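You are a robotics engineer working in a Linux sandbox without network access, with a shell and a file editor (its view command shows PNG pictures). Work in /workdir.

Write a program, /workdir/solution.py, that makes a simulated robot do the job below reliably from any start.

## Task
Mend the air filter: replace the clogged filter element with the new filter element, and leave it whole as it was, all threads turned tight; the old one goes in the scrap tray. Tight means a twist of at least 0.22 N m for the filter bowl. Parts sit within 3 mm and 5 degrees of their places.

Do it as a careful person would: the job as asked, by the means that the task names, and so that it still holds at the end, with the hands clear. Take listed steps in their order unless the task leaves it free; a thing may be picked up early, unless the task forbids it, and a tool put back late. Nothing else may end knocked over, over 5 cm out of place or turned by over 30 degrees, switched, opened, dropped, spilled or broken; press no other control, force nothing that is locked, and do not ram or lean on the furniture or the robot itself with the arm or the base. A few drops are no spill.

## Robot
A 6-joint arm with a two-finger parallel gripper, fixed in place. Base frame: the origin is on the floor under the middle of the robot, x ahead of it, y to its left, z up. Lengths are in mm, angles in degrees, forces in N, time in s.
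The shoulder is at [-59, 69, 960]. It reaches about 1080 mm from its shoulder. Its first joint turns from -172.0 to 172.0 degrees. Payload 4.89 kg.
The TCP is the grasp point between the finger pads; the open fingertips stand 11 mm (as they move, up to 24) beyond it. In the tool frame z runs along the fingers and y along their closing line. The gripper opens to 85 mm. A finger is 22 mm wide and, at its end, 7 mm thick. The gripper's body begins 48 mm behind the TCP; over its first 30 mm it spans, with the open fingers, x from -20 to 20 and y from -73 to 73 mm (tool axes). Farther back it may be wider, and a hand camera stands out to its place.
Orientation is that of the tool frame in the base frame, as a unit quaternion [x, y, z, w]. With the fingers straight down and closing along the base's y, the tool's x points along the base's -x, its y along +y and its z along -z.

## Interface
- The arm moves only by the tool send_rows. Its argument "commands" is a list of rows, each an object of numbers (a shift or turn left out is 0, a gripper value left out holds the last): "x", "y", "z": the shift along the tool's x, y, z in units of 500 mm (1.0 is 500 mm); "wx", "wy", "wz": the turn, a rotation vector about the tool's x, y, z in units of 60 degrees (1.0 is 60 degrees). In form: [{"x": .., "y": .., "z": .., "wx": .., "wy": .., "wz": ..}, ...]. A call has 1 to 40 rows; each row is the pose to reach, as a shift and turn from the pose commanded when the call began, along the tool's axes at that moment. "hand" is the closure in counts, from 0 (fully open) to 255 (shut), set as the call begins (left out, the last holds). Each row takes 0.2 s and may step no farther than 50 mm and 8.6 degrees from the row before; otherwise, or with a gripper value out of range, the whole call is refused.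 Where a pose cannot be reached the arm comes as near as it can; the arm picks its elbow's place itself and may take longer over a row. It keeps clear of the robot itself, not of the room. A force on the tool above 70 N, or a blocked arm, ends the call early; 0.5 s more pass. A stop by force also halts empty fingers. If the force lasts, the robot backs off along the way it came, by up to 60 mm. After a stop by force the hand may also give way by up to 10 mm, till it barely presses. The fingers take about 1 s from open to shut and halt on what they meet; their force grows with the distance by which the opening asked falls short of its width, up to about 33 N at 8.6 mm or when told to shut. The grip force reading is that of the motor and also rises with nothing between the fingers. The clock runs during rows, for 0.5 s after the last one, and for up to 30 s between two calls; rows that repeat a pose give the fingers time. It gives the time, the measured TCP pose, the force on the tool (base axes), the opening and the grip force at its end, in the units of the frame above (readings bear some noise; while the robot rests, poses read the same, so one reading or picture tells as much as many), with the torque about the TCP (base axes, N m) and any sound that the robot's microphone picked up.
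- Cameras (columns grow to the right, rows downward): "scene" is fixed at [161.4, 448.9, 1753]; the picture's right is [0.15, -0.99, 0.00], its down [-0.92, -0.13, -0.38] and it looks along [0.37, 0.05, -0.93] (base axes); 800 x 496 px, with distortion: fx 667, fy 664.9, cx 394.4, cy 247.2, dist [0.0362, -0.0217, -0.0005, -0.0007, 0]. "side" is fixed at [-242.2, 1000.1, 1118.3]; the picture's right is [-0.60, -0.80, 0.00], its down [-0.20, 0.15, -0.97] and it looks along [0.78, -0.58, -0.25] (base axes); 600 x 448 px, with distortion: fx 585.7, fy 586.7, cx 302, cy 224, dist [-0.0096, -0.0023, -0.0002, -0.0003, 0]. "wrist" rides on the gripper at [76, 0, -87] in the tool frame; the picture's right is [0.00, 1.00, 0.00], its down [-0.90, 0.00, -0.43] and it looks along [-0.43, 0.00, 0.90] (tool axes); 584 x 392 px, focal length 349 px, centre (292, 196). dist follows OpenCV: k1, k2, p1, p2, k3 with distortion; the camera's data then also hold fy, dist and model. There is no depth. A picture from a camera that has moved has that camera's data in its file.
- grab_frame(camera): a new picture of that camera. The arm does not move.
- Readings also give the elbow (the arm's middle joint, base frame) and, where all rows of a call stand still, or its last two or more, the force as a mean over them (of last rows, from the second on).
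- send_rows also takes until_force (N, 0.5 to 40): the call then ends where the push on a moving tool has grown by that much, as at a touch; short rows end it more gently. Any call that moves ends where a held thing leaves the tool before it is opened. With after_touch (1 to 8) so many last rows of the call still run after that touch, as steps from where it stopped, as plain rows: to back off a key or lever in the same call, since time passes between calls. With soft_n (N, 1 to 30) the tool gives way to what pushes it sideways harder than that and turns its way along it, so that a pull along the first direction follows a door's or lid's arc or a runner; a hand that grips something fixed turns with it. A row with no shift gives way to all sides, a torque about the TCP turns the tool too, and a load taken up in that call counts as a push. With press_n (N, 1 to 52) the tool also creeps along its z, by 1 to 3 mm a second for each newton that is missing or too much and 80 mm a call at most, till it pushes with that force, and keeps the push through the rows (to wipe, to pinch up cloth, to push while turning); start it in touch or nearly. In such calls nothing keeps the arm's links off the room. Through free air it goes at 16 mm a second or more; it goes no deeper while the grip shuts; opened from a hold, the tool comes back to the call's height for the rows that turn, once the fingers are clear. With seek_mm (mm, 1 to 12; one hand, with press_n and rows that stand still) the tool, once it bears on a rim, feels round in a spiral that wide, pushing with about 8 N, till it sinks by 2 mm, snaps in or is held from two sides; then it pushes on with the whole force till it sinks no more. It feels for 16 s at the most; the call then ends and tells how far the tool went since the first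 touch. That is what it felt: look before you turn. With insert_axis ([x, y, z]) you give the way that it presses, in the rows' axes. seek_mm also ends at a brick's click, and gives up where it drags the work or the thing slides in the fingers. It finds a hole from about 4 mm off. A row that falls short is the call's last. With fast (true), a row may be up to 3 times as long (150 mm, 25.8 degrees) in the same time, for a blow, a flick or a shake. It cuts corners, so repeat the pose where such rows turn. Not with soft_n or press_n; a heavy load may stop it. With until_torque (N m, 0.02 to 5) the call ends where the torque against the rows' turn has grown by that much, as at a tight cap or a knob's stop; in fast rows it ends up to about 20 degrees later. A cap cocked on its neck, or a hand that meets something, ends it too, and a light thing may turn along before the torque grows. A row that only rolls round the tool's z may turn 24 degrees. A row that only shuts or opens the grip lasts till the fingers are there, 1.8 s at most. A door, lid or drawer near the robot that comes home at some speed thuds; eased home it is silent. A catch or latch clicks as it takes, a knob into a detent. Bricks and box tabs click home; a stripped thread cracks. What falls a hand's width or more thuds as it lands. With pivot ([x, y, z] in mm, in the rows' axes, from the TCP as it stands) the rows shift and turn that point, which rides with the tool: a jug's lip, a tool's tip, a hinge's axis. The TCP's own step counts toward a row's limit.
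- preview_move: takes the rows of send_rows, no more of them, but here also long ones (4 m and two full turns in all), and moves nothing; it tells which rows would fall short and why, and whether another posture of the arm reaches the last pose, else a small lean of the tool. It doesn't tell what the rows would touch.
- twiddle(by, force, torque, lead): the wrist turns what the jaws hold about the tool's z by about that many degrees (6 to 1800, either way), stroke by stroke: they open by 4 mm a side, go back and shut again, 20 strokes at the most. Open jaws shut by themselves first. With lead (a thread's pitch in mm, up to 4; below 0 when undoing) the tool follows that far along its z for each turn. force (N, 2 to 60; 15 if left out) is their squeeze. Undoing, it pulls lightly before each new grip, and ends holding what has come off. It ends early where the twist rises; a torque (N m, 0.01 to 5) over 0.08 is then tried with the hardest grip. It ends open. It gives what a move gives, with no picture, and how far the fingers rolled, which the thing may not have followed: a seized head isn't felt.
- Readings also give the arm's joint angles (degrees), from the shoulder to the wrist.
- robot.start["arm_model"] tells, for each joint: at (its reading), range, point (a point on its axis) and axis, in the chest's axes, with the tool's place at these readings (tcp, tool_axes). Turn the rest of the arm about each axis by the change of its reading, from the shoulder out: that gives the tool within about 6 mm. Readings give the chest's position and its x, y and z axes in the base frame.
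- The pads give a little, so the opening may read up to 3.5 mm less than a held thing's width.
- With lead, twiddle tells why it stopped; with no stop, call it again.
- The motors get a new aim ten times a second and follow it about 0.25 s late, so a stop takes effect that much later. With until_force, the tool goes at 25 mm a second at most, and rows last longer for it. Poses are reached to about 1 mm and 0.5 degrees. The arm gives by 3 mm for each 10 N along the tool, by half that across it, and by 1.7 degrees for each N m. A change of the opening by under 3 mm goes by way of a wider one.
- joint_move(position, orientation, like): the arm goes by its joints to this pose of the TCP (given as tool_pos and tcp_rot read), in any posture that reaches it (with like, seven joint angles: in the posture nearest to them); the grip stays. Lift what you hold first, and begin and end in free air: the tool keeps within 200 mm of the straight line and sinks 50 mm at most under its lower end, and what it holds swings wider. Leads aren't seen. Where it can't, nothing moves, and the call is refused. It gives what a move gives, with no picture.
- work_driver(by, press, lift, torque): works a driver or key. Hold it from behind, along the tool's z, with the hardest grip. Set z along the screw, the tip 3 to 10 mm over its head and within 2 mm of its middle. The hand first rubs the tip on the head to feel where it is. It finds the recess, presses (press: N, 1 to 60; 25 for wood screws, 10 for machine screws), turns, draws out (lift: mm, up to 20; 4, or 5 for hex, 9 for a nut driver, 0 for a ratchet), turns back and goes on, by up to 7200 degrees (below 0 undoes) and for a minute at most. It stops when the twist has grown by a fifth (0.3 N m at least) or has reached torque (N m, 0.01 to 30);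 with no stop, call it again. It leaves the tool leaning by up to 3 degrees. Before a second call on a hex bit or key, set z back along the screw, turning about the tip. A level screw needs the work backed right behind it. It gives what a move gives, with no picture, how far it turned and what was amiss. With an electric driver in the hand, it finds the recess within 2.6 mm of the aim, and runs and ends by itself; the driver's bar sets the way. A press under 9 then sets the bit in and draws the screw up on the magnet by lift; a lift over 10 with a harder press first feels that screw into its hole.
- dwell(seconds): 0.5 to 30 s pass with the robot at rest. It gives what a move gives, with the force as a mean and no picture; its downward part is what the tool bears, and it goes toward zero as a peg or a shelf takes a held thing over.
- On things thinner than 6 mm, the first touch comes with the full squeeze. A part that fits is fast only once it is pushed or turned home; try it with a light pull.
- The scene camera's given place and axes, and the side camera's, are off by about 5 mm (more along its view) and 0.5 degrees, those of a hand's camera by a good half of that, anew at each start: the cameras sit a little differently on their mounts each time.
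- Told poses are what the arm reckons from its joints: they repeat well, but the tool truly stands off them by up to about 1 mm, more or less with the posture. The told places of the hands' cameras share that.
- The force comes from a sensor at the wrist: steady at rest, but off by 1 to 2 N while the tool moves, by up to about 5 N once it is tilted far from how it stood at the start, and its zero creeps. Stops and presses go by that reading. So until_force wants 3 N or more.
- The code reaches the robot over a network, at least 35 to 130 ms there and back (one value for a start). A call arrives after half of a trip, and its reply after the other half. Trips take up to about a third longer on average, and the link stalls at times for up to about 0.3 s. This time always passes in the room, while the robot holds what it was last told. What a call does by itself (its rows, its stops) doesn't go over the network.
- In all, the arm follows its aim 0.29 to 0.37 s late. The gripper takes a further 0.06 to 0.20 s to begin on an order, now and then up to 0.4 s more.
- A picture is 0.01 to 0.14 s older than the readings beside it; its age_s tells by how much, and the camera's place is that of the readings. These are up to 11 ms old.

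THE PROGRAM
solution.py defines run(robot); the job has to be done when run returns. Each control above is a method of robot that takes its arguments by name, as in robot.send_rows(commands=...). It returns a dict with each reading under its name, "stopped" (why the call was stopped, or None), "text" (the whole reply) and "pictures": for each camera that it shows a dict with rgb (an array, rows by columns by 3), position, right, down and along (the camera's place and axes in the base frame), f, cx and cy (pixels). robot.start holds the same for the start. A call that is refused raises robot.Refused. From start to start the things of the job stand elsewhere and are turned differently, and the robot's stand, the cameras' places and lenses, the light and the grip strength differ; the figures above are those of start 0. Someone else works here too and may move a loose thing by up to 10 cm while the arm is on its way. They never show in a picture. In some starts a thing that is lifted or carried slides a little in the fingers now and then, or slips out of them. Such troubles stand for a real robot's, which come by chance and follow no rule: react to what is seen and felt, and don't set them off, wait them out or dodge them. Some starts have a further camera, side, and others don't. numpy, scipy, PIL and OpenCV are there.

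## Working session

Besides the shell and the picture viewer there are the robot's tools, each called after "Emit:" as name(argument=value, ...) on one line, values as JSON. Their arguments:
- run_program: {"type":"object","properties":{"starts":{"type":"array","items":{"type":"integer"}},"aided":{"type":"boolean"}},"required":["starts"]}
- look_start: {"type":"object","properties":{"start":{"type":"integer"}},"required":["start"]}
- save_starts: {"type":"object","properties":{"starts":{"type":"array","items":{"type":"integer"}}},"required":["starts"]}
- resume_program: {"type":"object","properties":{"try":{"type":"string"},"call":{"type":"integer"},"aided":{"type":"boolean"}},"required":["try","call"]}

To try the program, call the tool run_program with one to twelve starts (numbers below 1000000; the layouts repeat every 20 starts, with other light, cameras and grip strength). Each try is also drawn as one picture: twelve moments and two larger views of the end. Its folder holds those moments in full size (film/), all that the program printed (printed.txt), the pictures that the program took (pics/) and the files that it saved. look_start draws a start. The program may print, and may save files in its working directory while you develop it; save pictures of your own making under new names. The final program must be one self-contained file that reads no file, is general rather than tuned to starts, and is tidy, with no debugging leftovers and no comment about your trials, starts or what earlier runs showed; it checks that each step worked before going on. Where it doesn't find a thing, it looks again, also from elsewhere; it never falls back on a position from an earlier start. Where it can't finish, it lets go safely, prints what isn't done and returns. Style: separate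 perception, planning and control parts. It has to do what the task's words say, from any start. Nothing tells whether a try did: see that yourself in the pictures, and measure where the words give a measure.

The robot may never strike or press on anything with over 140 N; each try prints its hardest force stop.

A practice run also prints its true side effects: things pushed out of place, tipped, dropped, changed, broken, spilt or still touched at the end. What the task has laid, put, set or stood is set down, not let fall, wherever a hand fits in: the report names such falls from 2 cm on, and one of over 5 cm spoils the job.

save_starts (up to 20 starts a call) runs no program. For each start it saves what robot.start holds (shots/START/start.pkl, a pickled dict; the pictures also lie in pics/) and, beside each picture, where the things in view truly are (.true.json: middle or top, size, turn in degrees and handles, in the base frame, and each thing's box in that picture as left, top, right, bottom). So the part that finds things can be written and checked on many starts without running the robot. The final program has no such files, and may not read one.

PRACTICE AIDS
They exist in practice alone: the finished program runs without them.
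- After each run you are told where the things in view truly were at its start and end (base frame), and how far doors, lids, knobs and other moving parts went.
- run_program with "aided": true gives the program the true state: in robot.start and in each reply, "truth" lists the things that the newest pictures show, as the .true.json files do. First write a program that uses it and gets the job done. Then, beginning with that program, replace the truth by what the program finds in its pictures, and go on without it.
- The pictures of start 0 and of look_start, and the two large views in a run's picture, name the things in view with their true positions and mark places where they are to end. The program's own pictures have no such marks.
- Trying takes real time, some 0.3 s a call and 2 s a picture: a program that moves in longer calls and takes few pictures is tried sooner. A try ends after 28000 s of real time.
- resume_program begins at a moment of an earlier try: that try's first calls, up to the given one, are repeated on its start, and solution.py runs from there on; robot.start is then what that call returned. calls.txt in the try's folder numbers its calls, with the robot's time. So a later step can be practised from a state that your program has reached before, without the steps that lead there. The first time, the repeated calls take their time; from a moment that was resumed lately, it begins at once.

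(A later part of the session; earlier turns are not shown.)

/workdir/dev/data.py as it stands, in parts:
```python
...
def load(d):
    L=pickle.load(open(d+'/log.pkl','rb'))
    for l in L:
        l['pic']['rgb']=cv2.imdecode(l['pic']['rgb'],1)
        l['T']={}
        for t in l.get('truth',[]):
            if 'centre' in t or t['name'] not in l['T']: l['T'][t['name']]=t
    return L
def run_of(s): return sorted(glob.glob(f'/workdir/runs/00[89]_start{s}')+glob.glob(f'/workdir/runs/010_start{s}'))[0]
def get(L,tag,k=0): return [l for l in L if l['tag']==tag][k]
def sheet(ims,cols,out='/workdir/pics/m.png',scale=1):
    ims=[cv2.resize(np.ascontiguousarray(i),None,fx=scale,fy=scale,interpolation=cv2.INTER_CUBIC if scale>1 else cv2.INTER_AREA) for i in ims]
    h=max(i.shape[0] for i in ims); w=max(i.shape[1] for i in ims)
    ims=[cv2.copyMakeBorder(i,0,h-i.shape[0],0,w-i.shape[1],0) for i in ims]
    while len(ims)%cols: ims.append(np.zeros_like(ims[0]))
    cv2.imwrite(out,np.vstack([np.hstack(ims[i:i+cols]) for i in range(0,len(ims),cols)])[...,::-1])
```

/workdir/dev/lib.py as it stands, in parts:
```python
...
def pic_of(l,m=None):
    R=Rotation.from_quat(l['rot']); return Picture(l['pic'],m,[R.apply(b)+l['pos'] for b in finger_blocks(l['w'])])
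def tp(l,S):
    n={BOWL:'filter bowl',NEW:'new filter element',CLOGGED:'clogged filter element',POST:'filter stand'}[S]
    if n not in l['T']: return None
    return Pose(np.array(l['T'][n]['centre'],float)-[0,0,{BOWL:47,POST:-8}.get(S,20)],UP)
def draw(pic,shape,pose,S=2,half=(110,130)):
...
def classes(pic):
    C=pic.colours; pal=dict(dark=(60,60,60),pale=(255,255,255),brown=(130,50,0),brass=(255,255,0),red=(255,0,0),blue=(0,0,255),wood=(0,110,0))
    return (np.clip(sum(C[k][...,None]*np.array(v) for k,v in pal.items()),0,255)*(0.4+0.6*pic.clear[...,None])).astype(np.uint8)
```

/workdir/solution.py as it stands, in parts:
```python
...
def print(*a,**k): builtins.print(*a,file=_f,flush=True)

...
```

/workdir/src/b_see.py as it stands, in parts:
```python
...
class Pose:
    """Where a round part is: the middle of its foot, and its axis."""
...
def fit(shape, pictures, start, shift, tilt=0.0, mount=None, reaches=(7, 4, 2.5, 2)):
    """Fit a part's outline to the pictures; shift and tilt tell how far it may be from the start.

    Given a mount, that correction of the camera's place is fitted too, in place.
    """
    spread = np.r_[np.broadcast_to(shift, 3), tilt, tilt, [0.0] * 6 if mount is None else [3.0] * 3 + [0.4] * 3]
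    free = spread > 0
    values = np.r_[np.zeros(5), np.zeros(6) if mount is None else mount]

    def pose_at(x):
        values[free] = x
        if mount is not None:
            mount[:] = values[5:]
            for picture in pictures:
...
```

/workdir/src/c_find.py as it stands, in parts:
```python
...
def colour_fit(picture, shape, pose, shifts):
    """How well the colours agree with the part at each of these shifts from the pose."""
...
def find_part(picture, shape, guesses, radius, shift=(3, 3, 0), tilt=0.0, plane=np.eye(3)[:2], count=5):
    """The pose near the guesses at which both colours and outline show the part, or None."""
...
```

```bash
cd /workdir && cat src/c_find.py dev/lib.py dev/data.py
```

```text
def element_shape(name, paper):
    return Shape(name, [
        (5.7, 0, "dark"), (14.45, 0, "dark"), (14.95, 0.5, "dark"), (14.95, 4.8, "dark"), (14.8, 4.8, paper),
        (14.8, 36.5, "dark"), (14.95, 36.5, "dark"), (14.95, 39.5, "dark"), (14.45, 40, "dark"), (7.2, 40, "dark"),
        (5.7, 38.5, "dark"), (5.7, 36.5, paper), (5.7, 4.8, "dark"), (5.7, 0, None)], ("dark", paper))


NEW = element_shape("new element", "pale")
CLOGGED = element_shape("clogged element", "brown")
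BOWL = Shape("bowl", [
    (0, 0, "dark"), (26.5, 0, "dark"), (26.8, 21.8, "dark"), (24.5, 21.8, "glass"), (24.5, 67.9, "dark"),
    (24.0, 71.3, "dark"), (21.5, 74.8, "dark"), (17.5, 78.1, "dark"), (12.0, 80.4, "dark"), (4.85, 81.8, "brass"),
    (4.85, 93.7, "brass"), (0, 93.7, None)], ("dark", "brass", "glass"))
POST = Shape("post", [
    (0, 0, None), (20.85, 0, "metal"), (20.85, 9.15, "metal"), (20.0, 10, "metal"), (4.8, 10, "dark"),
    (4.8, 39.4, "dark"), (3.0, 43.5, "dark"), (0, 43.5, None)], ("dark", "metal"))

HEAD_TOP = 60.0
BOSS_HEIGHT = 10.0
TRAY_SIZE = np.array([120.0, 100.0])
TRAY_RIM = 20.0
TRAY_FLOOR = 4.0
SURE = 0.42


def colour_fit(picture, shape, pose, shifts):
    """How well the colours agree with the part at each of these shifts from the pose."""
    agreement = np.ones(len(shifts))
    for material, points in shape.skin(pose.to_local(picture.eye)).items():
        if len(points) < 3:
            agreement *= 0.4
            continue
        points = pose.to_world(points[np.linspace(0, len(points) - 1, min(len(points), 36)).astype(int)])
        uv = picture.project(points + shifts[:, None])
        clear = sample(picture.clear, uv)
        hits = (clear * sample(picture.colours[material], uv)).sum(1)
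        agreement *= hits / np.maximum(clear.sum(1), 0.6 * len(points))
    return agreement ** (1 / len(shape.tells))


def candidates(picture, shape, guesses, radius, plane, count):
    """The most promising poses within radius of the guesses, shifted in the given plane."""
    cell = min(2 * radius, 72.0)
    fine = np.arange(-cell / 2 + 1.5, cell / 2, 3.0)
    shifts = np.stack(np.meshgrid(fine, fine), -1).reshape(-1, 2) @ plane
    rings = int(np.ceil(radius / cell - 0.5))
    coarse = cell * np.arange(-rings, rings + 1)
    rows, columns = picture.clear.shape
    found = []
    for guess in guesses:
        for offset in np.stack(np.meshgrid(coarse, coarse), -1).reshape(-1, 2) @ plane:
            pose = Pose(guess.foot + offset, guess.axis)
            u, v = picture.project(pose.along(shape.height / 2) + shifts).T
            if np.linalg.norm(offset) < radius + cell / 2 and ((u > 0) & (u < columns) & (v > 0) & (v < rows)).any():
                scores = colour_fit(picture, shape, pose, shifts)
                for _ in range(2):
                    best = shifts[np.argmax(scores)]
                    found.append(Pose(pose.foot + best, pose.axis, float(scores.max())))
                    scores = scores * (np.linalg.norm(shifts - best, axis=1) > 9)
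    chosen = []
    for pose in sorted(found, key=lambda p: -p.score):
        fresh = all(np.linalg.norm(pose.foot - p.foot) + np.linalg.norm(pose.along(40) - p.along(40)) > 12
                    for p in chosen)
        if pose.score > 0.3 and fresh and len(chosen) < count:
            chosen.append(pose)
    return chosen


def find_part(picture, shape, guesses, radius, shift=(3, 3, 0), tilt=0.0, plane=np.eye(3)[:2], count=5):
    """The pose near the guesses at which both colours and outline show the part, or None."""
    best = None
    for start in candidates(picture, shape, guesses, radius, plane, count):
        reach = float(np.clip(1200 / np.linalg.norm(start.foot - picture.eye), 4, 10))
        pose = fit(shape, [picture], start, shift, tilt, reaches=(reach, 0.7 * reach, 3, 2))
        pose.score *= np.sqrt(colour_fit(picture, shape, pose, np.zeros((1, 3)))[0])
        if best is None or pose.score > best.score:
            best = pose
    return best if best is not None and best.score >= SURE else None


class Plan:
    """Colour maps of pictures, laid out as seen from above on a level plane."""

    def __init__(self, pictures, middle, radius, cell):
        self.pictures, self.cell = pictures, cell
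        ticks = np.arange(-radius, radius + 1, cell)
        x, y = np.meshgrid(middle[0] + ticks, middle[1] + ticks)
        self.points = np.stack([x, y, np.full_like(x, middle[2])], -1)
        self.pixels = [p.project(self.points) for p in pictures]
        self.clear = [sample(p.clear, uv) for p, uv in zip(pictures, self.pixels)]
        self.seen = np.max(self.clear, axis=0)

    def colour(self, name):
        return np.max([clear * sample(p.colours[name], uv)
                       for p, uv, clear in zip(self.pictures, self.pixels, self.clear)], axis=0)

    def room(self):
        """For each cell, the distance to the nearest spot that is not bare bench."""
        bare = cv2.medianBlur((self.colour("wood") > 0.5).astype(np.uint8), 5)
        return self.cell * cv2.distanceTransform(np.pad(bare, 1), cv2.DIST_L2, 5)[1:-1, 1:-1]


@dataclass
class Tray:
    middle: np.ndarray
    heading: float
    score: float

    def inside_by(self, point):
        """How far inside the rim a point lies."""
        offset = np.array([(point - self.middle) @ level(self.heading + turn) for turn in (0, 90)])
        return float(np.min(TRAY_SIZE / 2 - np.abs(offset)))


def find_tray(pictures, colour, near, radius):
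    """The tray of this colour near a point of the bench top, or None."""
    plan = Plan(pictures, near + 0.75 * TRAY_RIM * UP, radius + 90, 3.0 if radius < 400 else 6.0)
    paint = plan.colour(colour)
    ticks = plan.cell * np.arange(-int(105 / plan.cell), int(105 / plan.cell) + 1)
    x, y = np.meshgrid(ticks, ticks)
    best = None
    for heading in range(0, 180, 6):
        c, s, _ = level(heading)
        beyond = np.maximum(np.abs(c * x + s * y) - TRAY_SIZE[0] / 2, np.abs(c * y - s * x) - TRAY_SIZE[1] / 2)
        shares = []
        for zone in (beyond < 0, (beyond > 3) & (beyond < 22)):
            painted, seen = (cv2.filter2D(m, -1, (zone / zone.sum()).astype(np.float32),
                                          borderType=cv2.BORDER_CONSTANT) for m in (paint, plan.seen))
            shares.append(painted / (0.6 * seen + 0.4))
        scores = shares[0] - 1.5 * shares[1]
        cell = np.unravel_index(np.argmax(scores), scores.shape)
        if best is None or scores[cell] > best.score:
            best = Tray(at_height(plan.points[cell], near[2]), heading, float(scores[cell]))
    return best if best.score > 0.4 else None


def fingertip(opening):
    """How far the fingertips stand beyond the TCP at this opening."""
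    return float(np.sqrt(57.2 ** 2 - (opening / 2 - 4.8) ** 2)) - 32.5


def finger_blocks(opening):
    """Corner points, in the tool frame, of convex blocks that cover the fingers."""
    tip, face = fingertip(opening), opening / 2
    sections = [[(face, tip + 1, 12), (face + 9, tip + 1, 12), (face, tip - 40, 12), (face + 22, tip - 40, 14)],
                [(face + 2, tip - 36, 15), (face + 24, tip - 30, 15), (14, -50, 20), (75, -50, 20)]]
    return [np.array([(x * half, side * y, z) for y, z, half in section for x in (-1, 1)])
            for section in sections for side in (-1, 1)]


import sys,time; sys.path.insert(0,'/workdir/dev')
for f in ('a_head','b_see','c_find'): exec(open(f'/workdir/src/{f}.py').read())
from data import *
def pic_of(l,m=None):
    R=Rotation.from_quat(l['rot']); return Picture(l['pic'],m,[R.apply(b)+l['pos'] for b in finger_blocks(l['w'])])
def tp(l,S):
    n={BOWL:'filter bowl',NEW:'new filter element',CLOGGED:'clogged filter element',POST:'filter stand'}[S]
    if n not in l['T']: return None
    return Pose(np.array(l['T'][n]['centre'],float)-[0,0,{BOWL:47,POST:-8}.get(S,20)],UP)
def draw(pic,shape,pose,S=2,half=(110,130)):
    im=cv2.resize((255*np.clip(pic.rgb*0.7,0,1)**0.7*(0.6+0.4*pic.clear[...,None])).astype(np.uint8),None,fx=S,fy=S,interpolation=cv2.INTER_CUBIC)
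    if pose is None: return cv2.resize(im,(2*half[0]*S,2*half[1]*S))
    pts,n,f,w=find_edges(pic,shape,pose,2.5); uv=pic.project(pose.to_world(pts))
    for a,b,c in zip(uv,f,w):
        cv2.circle(im,tuple(np.round((a+.5)*S-.5).astype(int)),1,(0,255,0) if c>.5 and np.linalg.norm(a-b)<1 else (255,0,0),-1)
    c=np.round(pic.project(pose.along(shape.height*.6))*S).astype(int); hx,hy=half[0]*S,half[1]*S
    x0=int(np.clip(c[0]-hx,0,im.shape[1]-2*hx)); y0=int(np.clip(c[1]-hy,0,im.shape[0]-2*hy))
    return im[y0:y0+2*hy,x0:x0+2*hx]
def classes(pic):
    C=pic.colours; pal=dict(dark=(60,60,60),pale=(255,255,255),brown=(130,50,0),brass=(255,255,0),red=(255,0,0),blue=(0,0,255),wood=(0,110,0))
    return (np.clip(sum(C[k][...,None]*np.array(v) for k,v in pal.items()),0,255)*(0.4+0.6*pic.clear[...,None])).astype(np.uint8)
import pickle,glob,cv2,numpy as np
def load(d):
    L=pickle.load(open(d+'/log.pkl','rb'))
    for l in L:
        l['pic']['rgb']=cv2.imdecode(l['pic']['rgb'],1)
        l['T']={}
        for t in l.get('truth',[]):
            if 'centre' in t or t['name'] not in l['T']: l['T'][t['name']]=t
    return L
def run_of(s): return sorted(glob.glob(f'/workdir/runs/00[89]_start{s}')+glob.glob(f'/workdir/runs/010_start{s}'))[0]
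def get(L,tag,k=0): return [l for l in L if l['tag']==tag][k]
def sheet(ims,cols,out='/workdir/pics/m.png',scale=1):
    ims=[cv2.resize(np.ascontiguousarray(i),None,fx=scale,fy=scale,interpolation=cv2.INTER_CUBIC if scale>1 else cv2.INTER_AREA) for i in ims]
    h=max(i.shape[0] for i in ims); w=max(i.shape[1] for i in ims)
    ims=[cv2.copyMakeBorder(i,0,h-i.shape[0],0,w-i.shape[1],0) for i in ims]
    while len(ims)%cols: ims.append(np.zeros_like(ims[0]))
    cv2.imwrite(out,np.vstack([np.hstack(ims[i:i+cols]) for i in range(0,len(ims),cols)])[...,::-1])
```

```bash
cd /workdir && cat dev/base.py dev/p6.py
```

```text
import numpy as np, cv2, pickle
from scipy.spatial.transform import Rotation as Rot

def down(yaw, tilt=0.0):
    """yaw: heading the wrist camera looks towards (deg)."""
    R = Rot.from_euler('z', yaw, degrees=True) * Rot.from_quat([0, 1, 0, 0])
    return R * Rot.from_euler('y', tilt, degrees=True)

class Arm:
    def __init__(s, robot):
        s.r = robot
        s.last = robot.start
        s.p = np.array(robot.start['tool_pos'], float)
        s.R = Rot.from_quat(robot.start['tcp_rot'])
    def sync(s):
        s.p = np.array(s.last['tool_pos'], float)
        s.R = Rot.from_quat(s.last['tcp_rot'])
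    def row(s, p, R):
        d = s.R.inv().apply(p - s.p) / 500
        w = np.degrees((s.R.inv() * R).as_rotvec()) / 60
        return dict(x=d[0], y=d[1], z=d[2], wx=w[0], wy=w[1], wz=w[2])
    def move(s, p=None, R=None, step=35, astep=8, hand=None, hold=1, **kw):
        p = s.p.copy() if p is None else np.array(p, float)
        R = s.R if R is None else R
        rv = (s.R.inv() * R).as_rotvec()
        n = max(1, int(np.ceil(max(np.linalg.norm(p - s.p) / step, np.degrees(np.linalg.norm(rv)) / astep))))
        poses = [(s.p + (p - s.p) * k / n, s.R * Rot.from_rotvec(rv * k / n)) for k in range(1, n + 1)] + [(p, R)] * hold
        while poses:
            part, poses = poses[:40], poses[40:]
            rows = [{k: float(v) for k, v in s.row(*q).items()} for q in part]
            if hand is not None: kw['hand'] = hand
            s.last = s.r.send_rows(commands=rows, **kw)
            if s.last['stopped']:
                s.sync(); break
            s.p, s.R = part[-1]
        return s.last
    def say(s, tag):
        print('---', tag, 'cmd', np.round(s.p,1)); print(s.last['text'])
    def brief(s, tag):
        l = s.last
        R = Rot.from_quat(l['tcp_rot'])
        x = R.apply([-1,0,0])
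        extra = [t for t in l['text'].split('\n') if t.split(':')[0] not in ('clock','tool_pos','tcp_rot','force','torque','gripper_width','finger_force','joint angles','elbow','chest position','chest axes',"joints allow a turn about the tool's z of")]
        print(f"{tag}: t={l['clock']} p={l['tool_pos']} yaw={np.degrees(np.arctan2(x[1],x[0])):.1f} F={l['force']} T={l['torque']} w={l['gripper_width']} ff={l['finger_force']} stop={l['stopped']}", extra)
    def truth(s, names=('filter bowl',)):
        r = s.r.grab_frame(camera='wrist')
        for t in r.get('truth', []):
            if t['name'] in names: print('    truth', t['name'], t.get('centre'), t['yaw'], t.get('tilt'))
        return r
import json
LOG=[]
class A(Arm):
    def go(s,p=None,R=None,**kw):
        s.sync()
        r=s.move(p,R,**kw)
        if 'heard' in r['text'] or r['stopped'] or 'out of reach' in r['text']: s.brief('  !')
        return r
    def exact(s,p,R):
        s.go(p,R)
        if np.linalg.norm(np.array(s.last['tool_pos'])-p)>0.3: s.go(p,R)
    def snap(s,tag):
        r=s.r.grab_frame(camera='wrist')
        T={t['name']:t for t in r['truth']}
        LOG.append(dict(tag=tag,pic=r['pictures']['wrist'],truth=r['truth'],pos=s.last['tool_pos'],rot=s.last['tcp_rot'],w=s.last['gripper_width']))
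        s.T.update(T)
        print(tag,'t',s.last['clock'],'tcp',s.last['tool_pos'],'w',s.last['gripper_width'],'ff',s.last['finger_force'],{k.split()[0]+k.split()[1][0]:(v.get('centre',v.get('top')),v.get('tilt')) for k,v in T.items() if k in NAMES})
        return T
    def at(s,n):
        t=s.T[n]; return np.array(t.get('centre',t.get('top')),float)
NAMES=('filter bowl','clogged filter element','new filter element','scrap tray','filter stand','spares tray')
B,O,N,S=NAMES[:4]
def rad(p): return np.degrees(np.arctan2(p[1],p[0]-60))
def lean(p):
    r=np.hypot(p[0]-60,p[1]); return -float(np.clip((r-885)/3.2,0,30))
def run(robot):
    try: job(robot)
    finally:
        for l in LOG: l['pic']=dict(l['pic']); l['pic']['rgb']=cv2.imencode('.png',l['pic']['rgb'])[1]
        pickle.dump(LOG,open('log.pkl','wb'))
def fetch(a,name,tag,dz,opening):
    for k in range(4):
        c=a.at(name); R=down(rad(c),lean(c)); z=R.apply([0,0,1])
        g=c+[0,0,dz]
        up=55 if name!=B else 75
        if k==0:
            a.go([*a.last['tool_pos'][:2],max(a.last['tool_pos'][2],935)])
            h=g-z*(up+60); h[2]=max(h[2],935); a.go(h,R,hand=0); a.snap(tag+'_high')
            if np.linalg.norm(a.at(name)-c)>3: continue
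        a.go(g-z*up,R,hand=opening); a.snap(tag+'_hover')
        if np.linalg.norm(a.at(name)-c)<2: break
    a.exact(g-z*up,R); a.go(g,R,step=10,until_force=6); a.snap(tag+'_around')
    a.go(hand=255,hold=5); a.snap(tag+'_grip')
    return R
def job(robot):
    a=A(robot); a.T={t['name']:t for t in robot.start['truth']}
    b=a.at(B); h=rad(b); u=np.array([np.cos(np.radians(h)),np.sin(np.radians(h)),0])
    a.go([*a.p[:2],1090]); a.go([*(b-60*u)[:2],1090],down(h,10)); a.snap('overview')
    b=a.at(B); tip=b+[0,0,47]
    for dy,tl,d in ((0,0,110),(-100,0,45),(100,0,45),(0,-25,45),(0,15,45)):
        R=down(h+dy,tl); a.go(tip-R.apply([0,0,d]),R); a.snap('cal')
    b=a.at(B); j1=h-10
    R=down(j1-140); a.exact(b+[0,0,85],R); a.snap('bowl_hover'); b=a.at(B)
    a.exact(b+[0,0,85],R); a.go(b+[0,0,9],R,step=10,until_force=6); a.exact(b+[0,0,9],R)
    for k in range(7):
        a.go(hand=255,hold=5)
        if k==0:
            for q in range(3): a.go(R=down(j1-140+4*(q+1))); a.brief('break')
        a.go(np.array(a.last['tool_pos'])+[0,0,140/180],down(j1)); a.go(np.array(a.last['tool_pos'])+[0,0,140/180],down(j1+140)); a.brief('undo')
        z0=a.last['tool_pos'][2]
        if k>=2:
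            r=a.go(np.array(a.last['tool_pos'])+[0,0,8],step=1.5,until_force=5)
            if not r['stopped']: break
            a.go([*a.last['tool_pos'][:2],z0])
        a.go(hand=50,hold=2); a.go(R=down(j1),astep=8); a.exact(np.array([*b[:2],z0]),down(j1-140))
    a.go(np.array(a.last['tool_pos'])+[0,0,55],step=15); a.snap('bowl_lifted')
    yaw=np.radians(a.T[B]['yaw']*0+(a.T[S]['yaw'])); park=b+165*np.array([np.cos(yaw),np.sin(yaw),0])
    a.go(R=down(j1)); a.go([*park[:2],a.last['tool_pos'][2]],down(rad(park))); a.snap('bowl_carried')
    a.go([*park[:2],825]); a.snap('bowl_low'); a.go([*park[:2],785],step=3,until_force=4)
    a.go(hand=0,hold=4); a.snap('bowl_parked')
    R=fetch(a,O,'old',10,60)
    a.go(np.array(a.last['tool_pos'])+[0,0,50],step=15); a.snap('old_lifted')
    s=a.at(S); a.go([*s[:2],890],down(rad(s))); a.snap('old_carried'); s=a.at(S)
    a.go([*s[:2],800]); a.snap('old_low'); a.go([*s[:2],765],step=3,until_force=4); a.go(hand=90,hold=3); a.snap('old_set')
    a.go([*s[:2],930],hand=0); b=a.at('filter stand') if 'filter stand' in a.T else b
    a.go([*b[:2],900],down(h)); a.snap('post')
    R=fetch(a,N,'new',23,70)
    a.go(np.array(a.last['tool_pos'])+[0,0,20],step=15); a.snap('new_lifted')
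    a.go(np.array(a.last['tool_pos'])+[0,0,100]-R.apply([0,0,1])*[30,30,0],step=25)
    b=a.at('filter stand'); a.go([*b[:2],905]); a.snap('new_carried')
    off=np.array(a.last['tool_pos'])-a.at(N); b=a.at('filter stand')
    if a.last['gripper_width']<20: return
    a.exact(np.array([*b[:2],870])+off,R); a.snap('new_over')
    a.go(np.array([*b[:2],826])+off,R,step=2.5,until_force=5); a.snap('new_in')
    if a.at(N)[2]>835: return
    a.go(hand=70,hold=3); a.go(np.array(a.last['tool_pos'])+[0,0,50],hand=0); a.snap('new_done')
    R=fetch(a,B,'bowl2',9,0)
    a.go(np.array(a.last['tool_pos'])+[0,0,20],step=15); a.snap('bowl2_lifted')
    a.go([*a.last['tool_pos'][:2],925]); b=a.at('filter stand'); a.go([*b[:2],925],down(h)); a.snap('bowl2_carried')
    if a.last['gripper_width']<20: return
    off=np.array(a.last['tool_pos'])-a.at(B); b=a.at('filter stand'); R=down(h)
    a.exact(np.array([*b[:2],910])+off,R); a.go(np.array([*b[:2],864])+off,R,step=5,until_force=5); a.snap('bowl2_over')
    a.go(np.array([*b[:2],845])+off,R,step=1.5,until_force=5); a.go(hand=0,hold=3); a.snap('bowl2_on')
    b=a.at(B); tot=0
    for k in range(6):
        a.go(R=down(j1)); a.exact(b+[0,0,9-tot/180],down(j1+140)); a.go(hand=255,hold=5)
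        for y in (j1,j1-140):
            r=a.go(np.array(a.last['tool_pos'])-[0,0,140/180],down(y),until_torque=0.12); a.brief('do')
            if r['stopped']: break
            tot+=140
        if r['stopped']: break
        a.go(hand=50,hold=2)
    for k in range(12):
        if a.last['torque'][2]>0.38: break
        a.move(R=a.R*Rot.from_euler('z',3,degrees=True),hold=1); a.brief('tight')
    a.go(hand=0,hold=4); a.go(np.array(a.last['tool_pos'])+[0,0,80]); a.snap('end')
```

```bash
cd /workdir && nproc && cat > dev/ev1.py <<'EOF'
exec(open('/workdir/dev/lib.py').read())
from multiprocessing import Pool
cv2.setNumThreads(1)
np.set_printoptions(precision=2,suppress=True,linewidth=200)
def one(s):
    L=load(run_of(s)); out=[]
    l=get(L,'overview'); T=tp(l,BOWL); t0=time.process_time()
    p=find_part(pic_of(l),BOWL,[Pose(T.foot+[40,-30,0],UP)],260,shift=(4,4,0))
    t1=time.process_time()
    out.append(f"s{s} ov {None if p is None else (p.foot-T.foot,round(p.score,2))} {t1-t0:.1f}s")
    cal=[get(L,'cal',k) for k in range(5)]
    ps=[find_part(pic_of(c),BOWL,[p],15,shift=(4,4,4)) for c in cal]
    out.append(str([None if q is None else round(float(q.score),2) for q in ps]))
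    m=np.zeros(6); pics=[pic_of(c) for c in cal]
    st=Pose(np.mean([q.foot for q in ps if q is not None],0),UP)
    q=fit(BOWL,pics,st,(5,5,8),0,m,reaches=(14,10,7,4,2.5,2))
    out.append(f"cal {q.foot-T.foot} {q.score:.2f} m {m} {time.process_time()-t1:.1f}s")
    return ' '.join(out),m
if __name__=='__main__':
    with Pool(4) as P: R=P.map(one,range(20))
    for r in R: print(r[0])
    pickle.dump([r[1] for r in R],open('/workdir/dev/mounts.pkl','wb'))
EOF
time python3 dev/ev1.py
```

```text
2
s0 ov (array([ 0.75, -1.35,  0.  ]), np.float64(0.77)) 0.3s [0.78, 0.71, 0.71, 0.71, 0.71] cal [-0.11 -0.61 -0.66] 0.78 m [ 0.51 -0.99 -0.77 -0.37  0.    0.05] 1.5s
s1 ov (array([3.14, 4.78, 0.  ]), np.float64(0.81)) 0.3s [0.83, 0.76, 0.74, 0.72, 0.74] cal [ 0.    0.54 -0.81] 0.82 m [-0.46 -4.22  0.41  0.05 -0.01  0.09] 1.0s
s2 ov (array([3.1 , 0.94, 0.  ]), np.float64(0.8)) 0.3s [0.84, 0.77, 0.73, 0.72, 0.71] cal [-0.26  0.3  -2.61] 0.80 m [ 0.89 -4.07  1.85 -0.21  0.22 -0.1 ] 1.3s
s3 ov (array([-3.94,  2.72,  0.  ]), np.float64(0.76)) 0.3s [0.77, 0.83, 0.75, 0.75, 0.75] cal [-0.15 -0.16  1.58] 0.81 m [-3.08  0.67 -1.98  0.08 -0.38 -0.16] 1.4s
s4 ov (array([2.44, 1.83, 0.  ]), np.float64(0.8)) 0.3s [0.82, 0.8, 0.74, 0.74, 0.73] cal [-0.08  0.27  0.71] 0.82 m [-1.01 -2.05 -1.25 -0.    0.34 -0.03] 1.4s
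s5 ov (array([ 1.39, -0.12,  0.  ]), np.float64(0.83)) 0.3s [0.83, 0.78, 0.77, 0.74, 0.77] cal [ 0.89 -0.62  3.8 ] 0.81 m [ 0.15  0.59 -0.58 -0.17  0.04 -0.02] 1.0s
s6 ov (array([-0.81,  3.53,  0.  ]), np.float64(0.72)) 0.3s [0.83, 0.75, 0.73, 0.71, 0.71] cal [-0.53  1.02 -6.32] 0.81 m [-2.8  -4.66 -2.04 -0.19  0.2   0.13] 1.1s
s7 ov (array([ 1.97, -3.79,  0.  ]), np.float64(0.81)) 0.3s [0.78, 0.74, 0.76, 0.74, 0.75] cal [-0.2   0.47  2.38] 0.80 m [ 2.85  0.23 -0.33 -0.44  0.13 -0.22] 1.6s
s8 ov (array([-1.64, -1.55,  0.  ]), np.float64(0.79)) 0.3s [0.8, 0.76, 0.75, 0.76, 0.75] cal [-0.02 -0.33  3.48] 0.80 m [ 0.17  0.92  0.85 -0.46  0.13 -0.16] 1.7s
s9 ov (array([-2.66,  0.95,  0.  ]), np.float64(0.76)) 0.3s [0.82, 0.79, 0.74, 0.73, 0.73] cal [-0.65  0.93 -5.13] 0.81 m [-2.78 -0.96  1.89 -0.12  0.16  0.29] 1.4s
s10 ov (array([-3.19, -0.04,  0.  ]), np.float64(0.77)) 0.3s [0.8, 0.77, 0.73, 0.73, 0.72] cal [-0.34 -0.46 -4.12] 0.80 m [-3.07 -1.61  1.05 -0.37 -0.01  0.25] 0.9s
s11 ov (array([0.01, 4.06, 0.  ]), np.float64(0.77)) 0.3s [0.8, 0.8, 0.74, 0.73, 0.75] cal [-0.48  1.41  1.75] 0.81 m [-1.36 -2.59 -3.12 -0.32  0.06 -0.  ] 1.0s
s12 ov (array([-4.47,  0.46,  0.  ]), np.float64(0.77)) 0.3s [0.79, 0.8, 0.76, 0.76, 0.76] cal [ 0.51 -0.24 -2.95] 0.82 m [-3.67 -0.24  1.42 -0.34 -0.12  0.02] 1.1s
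s13 ov (array([-2.85, -2.55,  0.  ]), np.float64(0.78)) 0.3s [0.8, 0.78, 0.73, 0.73, 0.73] cal [-0.44  0.29  2.34] 0.79 m [ 0.25  3.56  1.95 -0.26 -0.02  0.1 ] 1.6s
s14 ov (array([-1.86, -1.08,  0.  ]), np.float64(0.82)) 0.3s [0.82, 0.79, 0.74, 0.74, 0.75] cal [ 0.42 -0.6   2.85] 0.80 m [ 0.84  0.3   2.41 -0.49  0.11  0.29] 1.4s
s15 ov (array([-5.29, -0.17,  0.  ]), np.float64(0.79)) 0.3s [0.79, 0.75, 0.75, 0.74, 0.76] cal [-0.92  0.79 -2.77] 0.80 m [-2.07  1.54  5.23 -0.19 -0.02 -0.09] 1.4s
s16 ov (array([6.7 , 1.64, 0.  ]), np.float64(0.75)) 0.3s [0.8, 0.8, 0.73, 0.71, 0.71] cal [-0.21 -0.08 -5.84] 0.81 m [-4.5  -5.31  2.4   0.06 -0.34  0.03] 0.9s
s17 ov (array([-0.24,  1.29,  0.  ]), np.float64(0.81)) 0.3s [0.8, 0.77, 0.72, 0.71, 0.75] cal [-0.25  0.02 -0.38] 0.79 m [-0.68 -1.08  3.78 -0.12  0.1  -0.19] 0.8s
s18 ov (array([ 1.56, -0.55,  0.  ]), np.float64(0.74)) 0.3s [0.8, 0.79, 0.73, 0.73, 0.73] cal [-0.43  0.67 -1.49] 0.81 m [ 1.53 -2.15 -3.95 -0.42  0.29 -0.03] 0.8s
s19 ov (array([ 4.79, -0.1 ,  0.  ]), np.float64(0.66)) 0.3s [0.83, 0.8, 0.77, 0.75, 0.75] cal [ 0.52 -0.14 -9.7 ] 0.82 m [ 2.83 -7.22 -1.67 -0.18  0.11  0.19] 0.8s
real	0m17.518s
user	0m33.781s
sys	0m0.785s
```

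```bash
cd /workdir && cat > dev/ev2.py <<'EOF'
exec(open('/workdir/dev/lib.py').read())
np.set_printoptions(precision=2,suppress=True,linewidth=200)
ims=[]
for s in (19,6,16,5,14):
    L=load(run_of(s)); T=tp(get(L,'overview'),BOWL)
    cal=[get(L,'cal',k) for k in range(5)]
    print(s,T.foot,get(L,'overview')['T']['filter bowl'], [c['pic'].get('age_s') for c in cal])
    for sh in ((5,5,8),(5,5,0)):
        m=np.zeros(6); pics=[pic_of(c) for c in cal]
        q=fit(BOWL,pics,T,sh,0,m,reaches=(20,14,10,7,4,2.5,2,2,2))
        print('  ',q.foot-T.foot,round(q.score,3),m)
        if s==19: ims+=[draw(p,BOWL,q,1,(150,190)) for p in pics]
sheet(ims,5)
EOF
python3 dev/ev2.py
```

```text
19 [390. 505. 800.] {'name': 'filter bowl', 'centre': [390.0, 505.0, 847.0], 'size': [54.0, 54.0, 94.0], 'yaw': -90.0, 'tilt': 0, 'foot_top_z': [800.0, 894.0]} [0.132, 0.111, 0.125, 0.118, 0.105]
   [ 0.52 -0.14 -8.83] 0.822 [ 2.83 -6.84 -2.46 -0.18  0.11  0.19]
   [ 0.52 -0.16  0.  ] 0.822 [  2.82  -2.94 -10.36  -0.16   0.11   0.18]
6 [540. 505. 800.] {'name': 'filter bowl', 'centre': [540.0, 505.0, 847.0], 'size': [54.0, 54.0, 94.0], 'yaw': -90.0, 'tilt': 0, 'foot_top_z': [800.0, 894.0]} [0.028, 0.036, 0.033, 0.04, 0.047]
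   [-0.53  1.02 -5.6 ] 0.807 [-2.81 -4.38 -2.68 -0.2   0.2   0.13]
   [-0.55  0.99  0.  ] 0.808 [-2.9  -1.94 -7.73 -0.19  0.22  0.1 ]
16 [ 605. -440.  800.] {'name': 'filter bowl', 'centre': [605.0, -440.0, 847.0], 'size': [54.0, 54.0, 94.0], 'yaw': 180.0, 'tilt': 0, 'foot_top_z': [800.0, 894.0]} [0.03, 0.054, 0.021, 0.052, 0.05]
   [-0.21 -0.08 -5.69] 0.81 [-4.5  -5.25  2.27  0.06 -0.34  0.03]
   [-0.24 -0.07  0.  ] 0.809 [-4.52 -2.75 -2.85  0.08 -0.34  0.04]
5 [540. 555. 800.] {'name': 'filter bowl', 'centre': [540.0, 555.0, 847.0], 'size': [54.0, 54.0, 94.0], 'yaw': -90.0, 'tilt': 0, 'foot_top_z': [800.0, 894.0]} [0.023, 0.026, 0.032, 0.042, 0.032]
   [ 0.89 -0.62  3.47] 0.813 [ 0.14  0.45 -0.28 -0.17  0.04 -0.01]
   [ 0.89 -0.62  0.  ] 0.813 [ 0.15 -1.04  2.85 -0.17  0.04 -0.02]
14 [ 605. -440.  800.] {'name': 'filter bowl', 'centre': [605.0, -440.0, 847.0], 'size': [54.0, 54.0, 94.0], 'yaw': 180.0, 'tilt': 0, 'foot_top_z': [800.0, 894.0]} [0.045, 0.027, 0.043, 0.025, 0.027]
   [ 0.43 -0.6   2.34] 0.803 [ 0.84  0.06  2.86 -0.49  0.12  0.29]
   [ 0.44 -0.6   0.  ] 0.804 [ 0.84 -0.97  4.96 -0.5   0.12  0.28]
```

```bash
cd /workdir && cat > dev/ev2b.py <<'EOF'
exec(open('/workdir/dev/lib.py').read())
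np.set_printoptions(precision=2,suppress=True,linewidth=200)
L=load(run_of(19))
print([l['tag'] for l in L])
for k in range(5):
    c=get(L,'cal',k); print(c['pos'],Rotation.from_quat(c['rot']).apply([0,0,1]),c['pic']['position'],c['pic']['along'])
EOF
python3 dev/ev2b.py
```

```text
['overview', 'cal', 'cal', 'cal', 'cal', 'cal', 'bowl_hover', 'bowl_lifted', 'bowl_carried', 'bowl_low', 'bowl_parked', 'old_high', 'old_hover', 'old_around', 'old_grip', 'old_lifted', 'old_carried', 'old_low', 'old_set', 'post', 'new_high', 'new_hover', 'new_around', 'new_grip', 'new_lifted', 'new_carried', 'new_over', 'new_in', 'new_done', 'bowl2_high', 'bowl2_hover', 'bowl2_around', 'bowl2_grip', 'bowl2_lifted', 'bowl2_carried', 'bowl2_over', 'bowl2_on', 'end']
[389.8, 504.7, 1004.5] [ 0.  0. -1.] [ 348.3  441.2 1089.4] [ 0.24  0.36 -0.9 ]
[390.6, 505.5, 938.7] [ 0.  0. -1.] [ 335.3  556.8 1023.2] [ 0.32 -0.29 -0.9 ]
[390.0, 504.5, 938.8] [ 0. -0. -1.] [ 440.2  561.4 1023.5] [-0.28 -0.33 -0.9 ]
[390.9, 503.9, 938.7] [-0.01  0.   -1.  ] [ 442.3  559.9 1023.2] [-0.29 -0.32 -0.9 ]
[392.0, 503.5, 938.7] [-0.01  0.   -1.  ] [ 443.   559.3 1023.4] [-0.29 -0.32 -0.9 ]
```

View /workdir/pics/m.png

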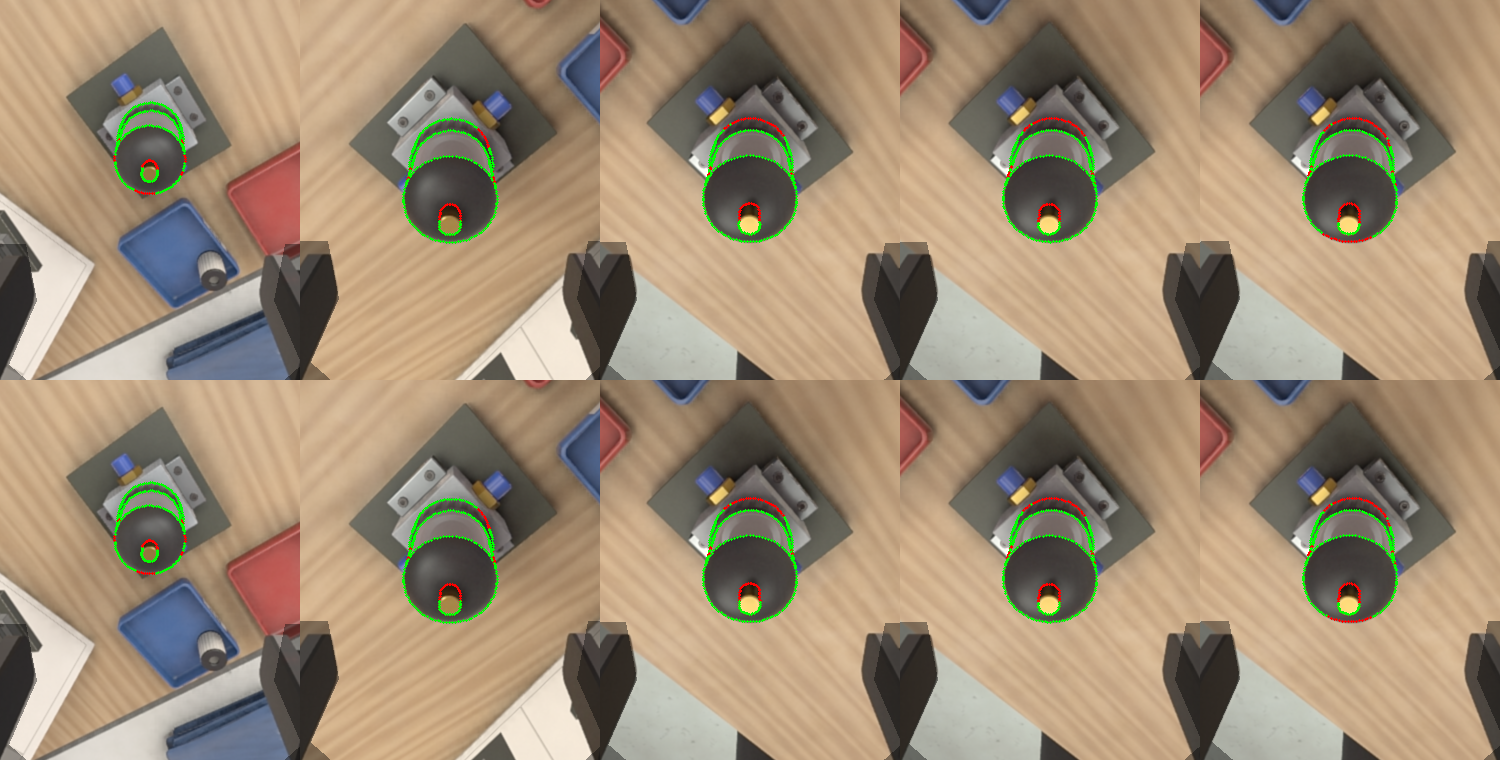

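```bash
cd /workdir && sed -i 's/\[3.0\] \* 3 + \[0.4\] \* 3/[3.0, 3.0, 6.0] + [0.4] * 3/' src/b_see.py && cat > dev/ev3.py <<'EOF'
exec(open('/workdir/dev/lib.py').read())
from multiprocessing import Pool
cv2.setNumThreads(1)
np.set_printoptions(precision=1,suppress=True,linewidth=200)
CASES=[('bowl_hover',BOWL,30),('old_high',CLOGGED,20),('old_hover',CLOGGED,20),('old_around',CLOGGED,10),('post',POST,15),('overview',NEW,300),('new_high',NEW,110),('new_hover',NEW,110),('new_around',NEW,15),('new_done',NEW,15),('old_set',CLOGGED,15),('bowl_parked',BOWL,15),('bowl2_high',BOWL,110),('bowl2_hover',BOWL,110),('bowl2_around',BOWL,15),('bowl2_on',BOWL,15),('end',BOWL,20),('new_carried',POST,15),('new_over',POST,15)]
def one(s):
    global SURE
    SURE=0.0
    L=load(run_of(s)); T=tp(get(L,'overview'),BOWL)
    m=np.zeros(6); q=fit(BOWL,[pic_of(get(L,'cal',k)) for k in range(3)],T,(5,5,0),0,m,reaches=(20,14,10,7,4,2.5,2))
    out={}
    for tag,S,r in CASES:
        l=[l for l in L if l['tag']==tag][-1]; P=tp(l,S)
        if P is None: out[tag,S.name]=None; continue
        p=find_part(pic_of(l,m),S,[Pose(P.foot+np.array([.3,-.2,0])*r,UP)],r)
        out[tag,S.name]=np.r_[(p.foot-P.foot)[:2],p.score] if p else np.array([99,99,0])
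    return m,out
if __name__=='__main__':
    with Pool(2) as P: R=P.map(one,range(20))
    pickle.dump([r[0] for r in R],open('/workdir/dev/mounts.pkl','wb'))
    for k in R[0][1]:
        A=[(s,r[1][k]) for s,r in enumerate(R) if r[1][k] is not None]
        if not A: print(k,'none'); continue
        e=np.array([np.hypot(*a[:2]) for s,a in A]); sc=np.array([a[2] for s,a in A])
        print(k,len(A),'err med %.2f max %.2f'%(np.median(e),e.max()),'score min %.2f med %.2f'%(sc.min(),np.median(sc)),[(s,round(float(np.hypot(*a[:2])),1),round(float(a[2]),2)) for s,a in A if np.hypot(*a[:2])>2.2 or a[2]<0.45])
EOF
time python3 dev/ev3.py
```

```text
('bowl_hover', 'bowl') 20 err med 0.59 max 1.46 score min 0.66 med 0.72 []
('old_high', 'clogged element') 20 err med 0.56 max 1.27 score min 0.51 med 0.55 []
('old_hover', 'clogged element') 20 err med 0.59 max 1.12 score min 0.60 med 0.67 []
('old_around', 'clogged element') 20 err med 0.72 max 1.15 score min 0.63 med 0.69 []
('post', 'post') 20 err med 0.63 max 1.23 score min 0.88 med 0.92 []
('overview', 'new element') 20 err med 2.27 max 160.35 score min 0.31 med 0.71 [(0, 2.3, 0.74), (1, 2.6, 0.69), (6, 2.8, 0.64), (8, 3.6, 0.73), (9, 2.8, 0.72), (11, 2.8, 0.72), (13, 160.3, 0.31), (16, 2.9, 0.64), (17, 2.5, 0.62), (18, 4.0, 0.67)]
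('new_high', 'new element') 20 err med 0.76 max 82.88 score min 0.25 med 0.56 [(13, 82.9, 0.25)]
('new_hover', 'new element') 20 err med 0.55 max 1.32 score min 0.60 med 0.68 []
('new_around', 'new element') 20 err med 0.56 max 1.51 score min 0.59 med 0.70 []
('new_done', 'new element') 20 err med 0.79 max 1.44 score min 0.64 med 0.69 []
('old_set', 'clogged element') 20 err med 0.65 max 1.65 score min 0.45 med 0.55 []
('bowl_parked', 'bowl') 20 err med 0.75 max 1.65 score min 0.71 med 0.78 []
('bowl2_high', 'bowl') 20 err med 0.71 max 1.35 score min 0.83 med 0.85 []
('bowl2_hover', 'bowl') 20 err med 0.68 max 1.68 score min 0.82 med 0.84 []
('bowl2_around', 'bowl') 20 err med 0.80 max 1.56 score min 0.66 med 0.77 []
('bowl2_on', 'bowl') 20 err med 0.62 max 1.38 score min 0.67 med 0.78 []
('end', 'bowl') 20 err med 0.50 max 1.26 score min 0.76 med 0.79 []
('new_carried', 'post') 20 err med 0.51 max 1.31 score min 0.58 med 0.63 []
('new_over', 'post') 20 err med 0.54 max 1.30 score min 0.41 med 0.45 [(2, 0.5, 0.43), (6, 0.7, 0.41), (8, 0.5, 0.45), (9, 0.9, 0.45), (10, 0.4, 0.44), (12, 0.6, 0.43), (13, 0.4, 0.42), (15, 0.9, 0.44), (17, 0.6, 0.43)]
real	0m21.268s
user	0m37.195s
sys	0m1.516s
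```

```bash
cd /workdir && cat > dev/v.py <<'EOF'
exec(open('/workdir/dev/lib.py').read())
M=pickle.load(open('/workdir/dev/mounts.pkl','rb'))
np.set_printoptions(precision=2,suppress=True,linewidth=200)
s=13; L=load(run_of(s)); ims=[]
for tag in ('overview','new_high'):
    l=get(L,tag); pic=pic_of(l,M[s]); P=tp(l,NEW)
    ims+=[l['pic']['rgb'],classes(pic)]
    print(colour_fit(pic,NEW,P,np.zeros((1,3))),fit(NEW,[pic],P,(3,3,0)).score,P.foot)
sheet(ims,2)
EOF
python3 dev/v.py
```

```text
[0.48] 0.7819430060843404 [492. 662. 744.]
[0.6] 0.6875581685615015 [492. 662. 744.]
```

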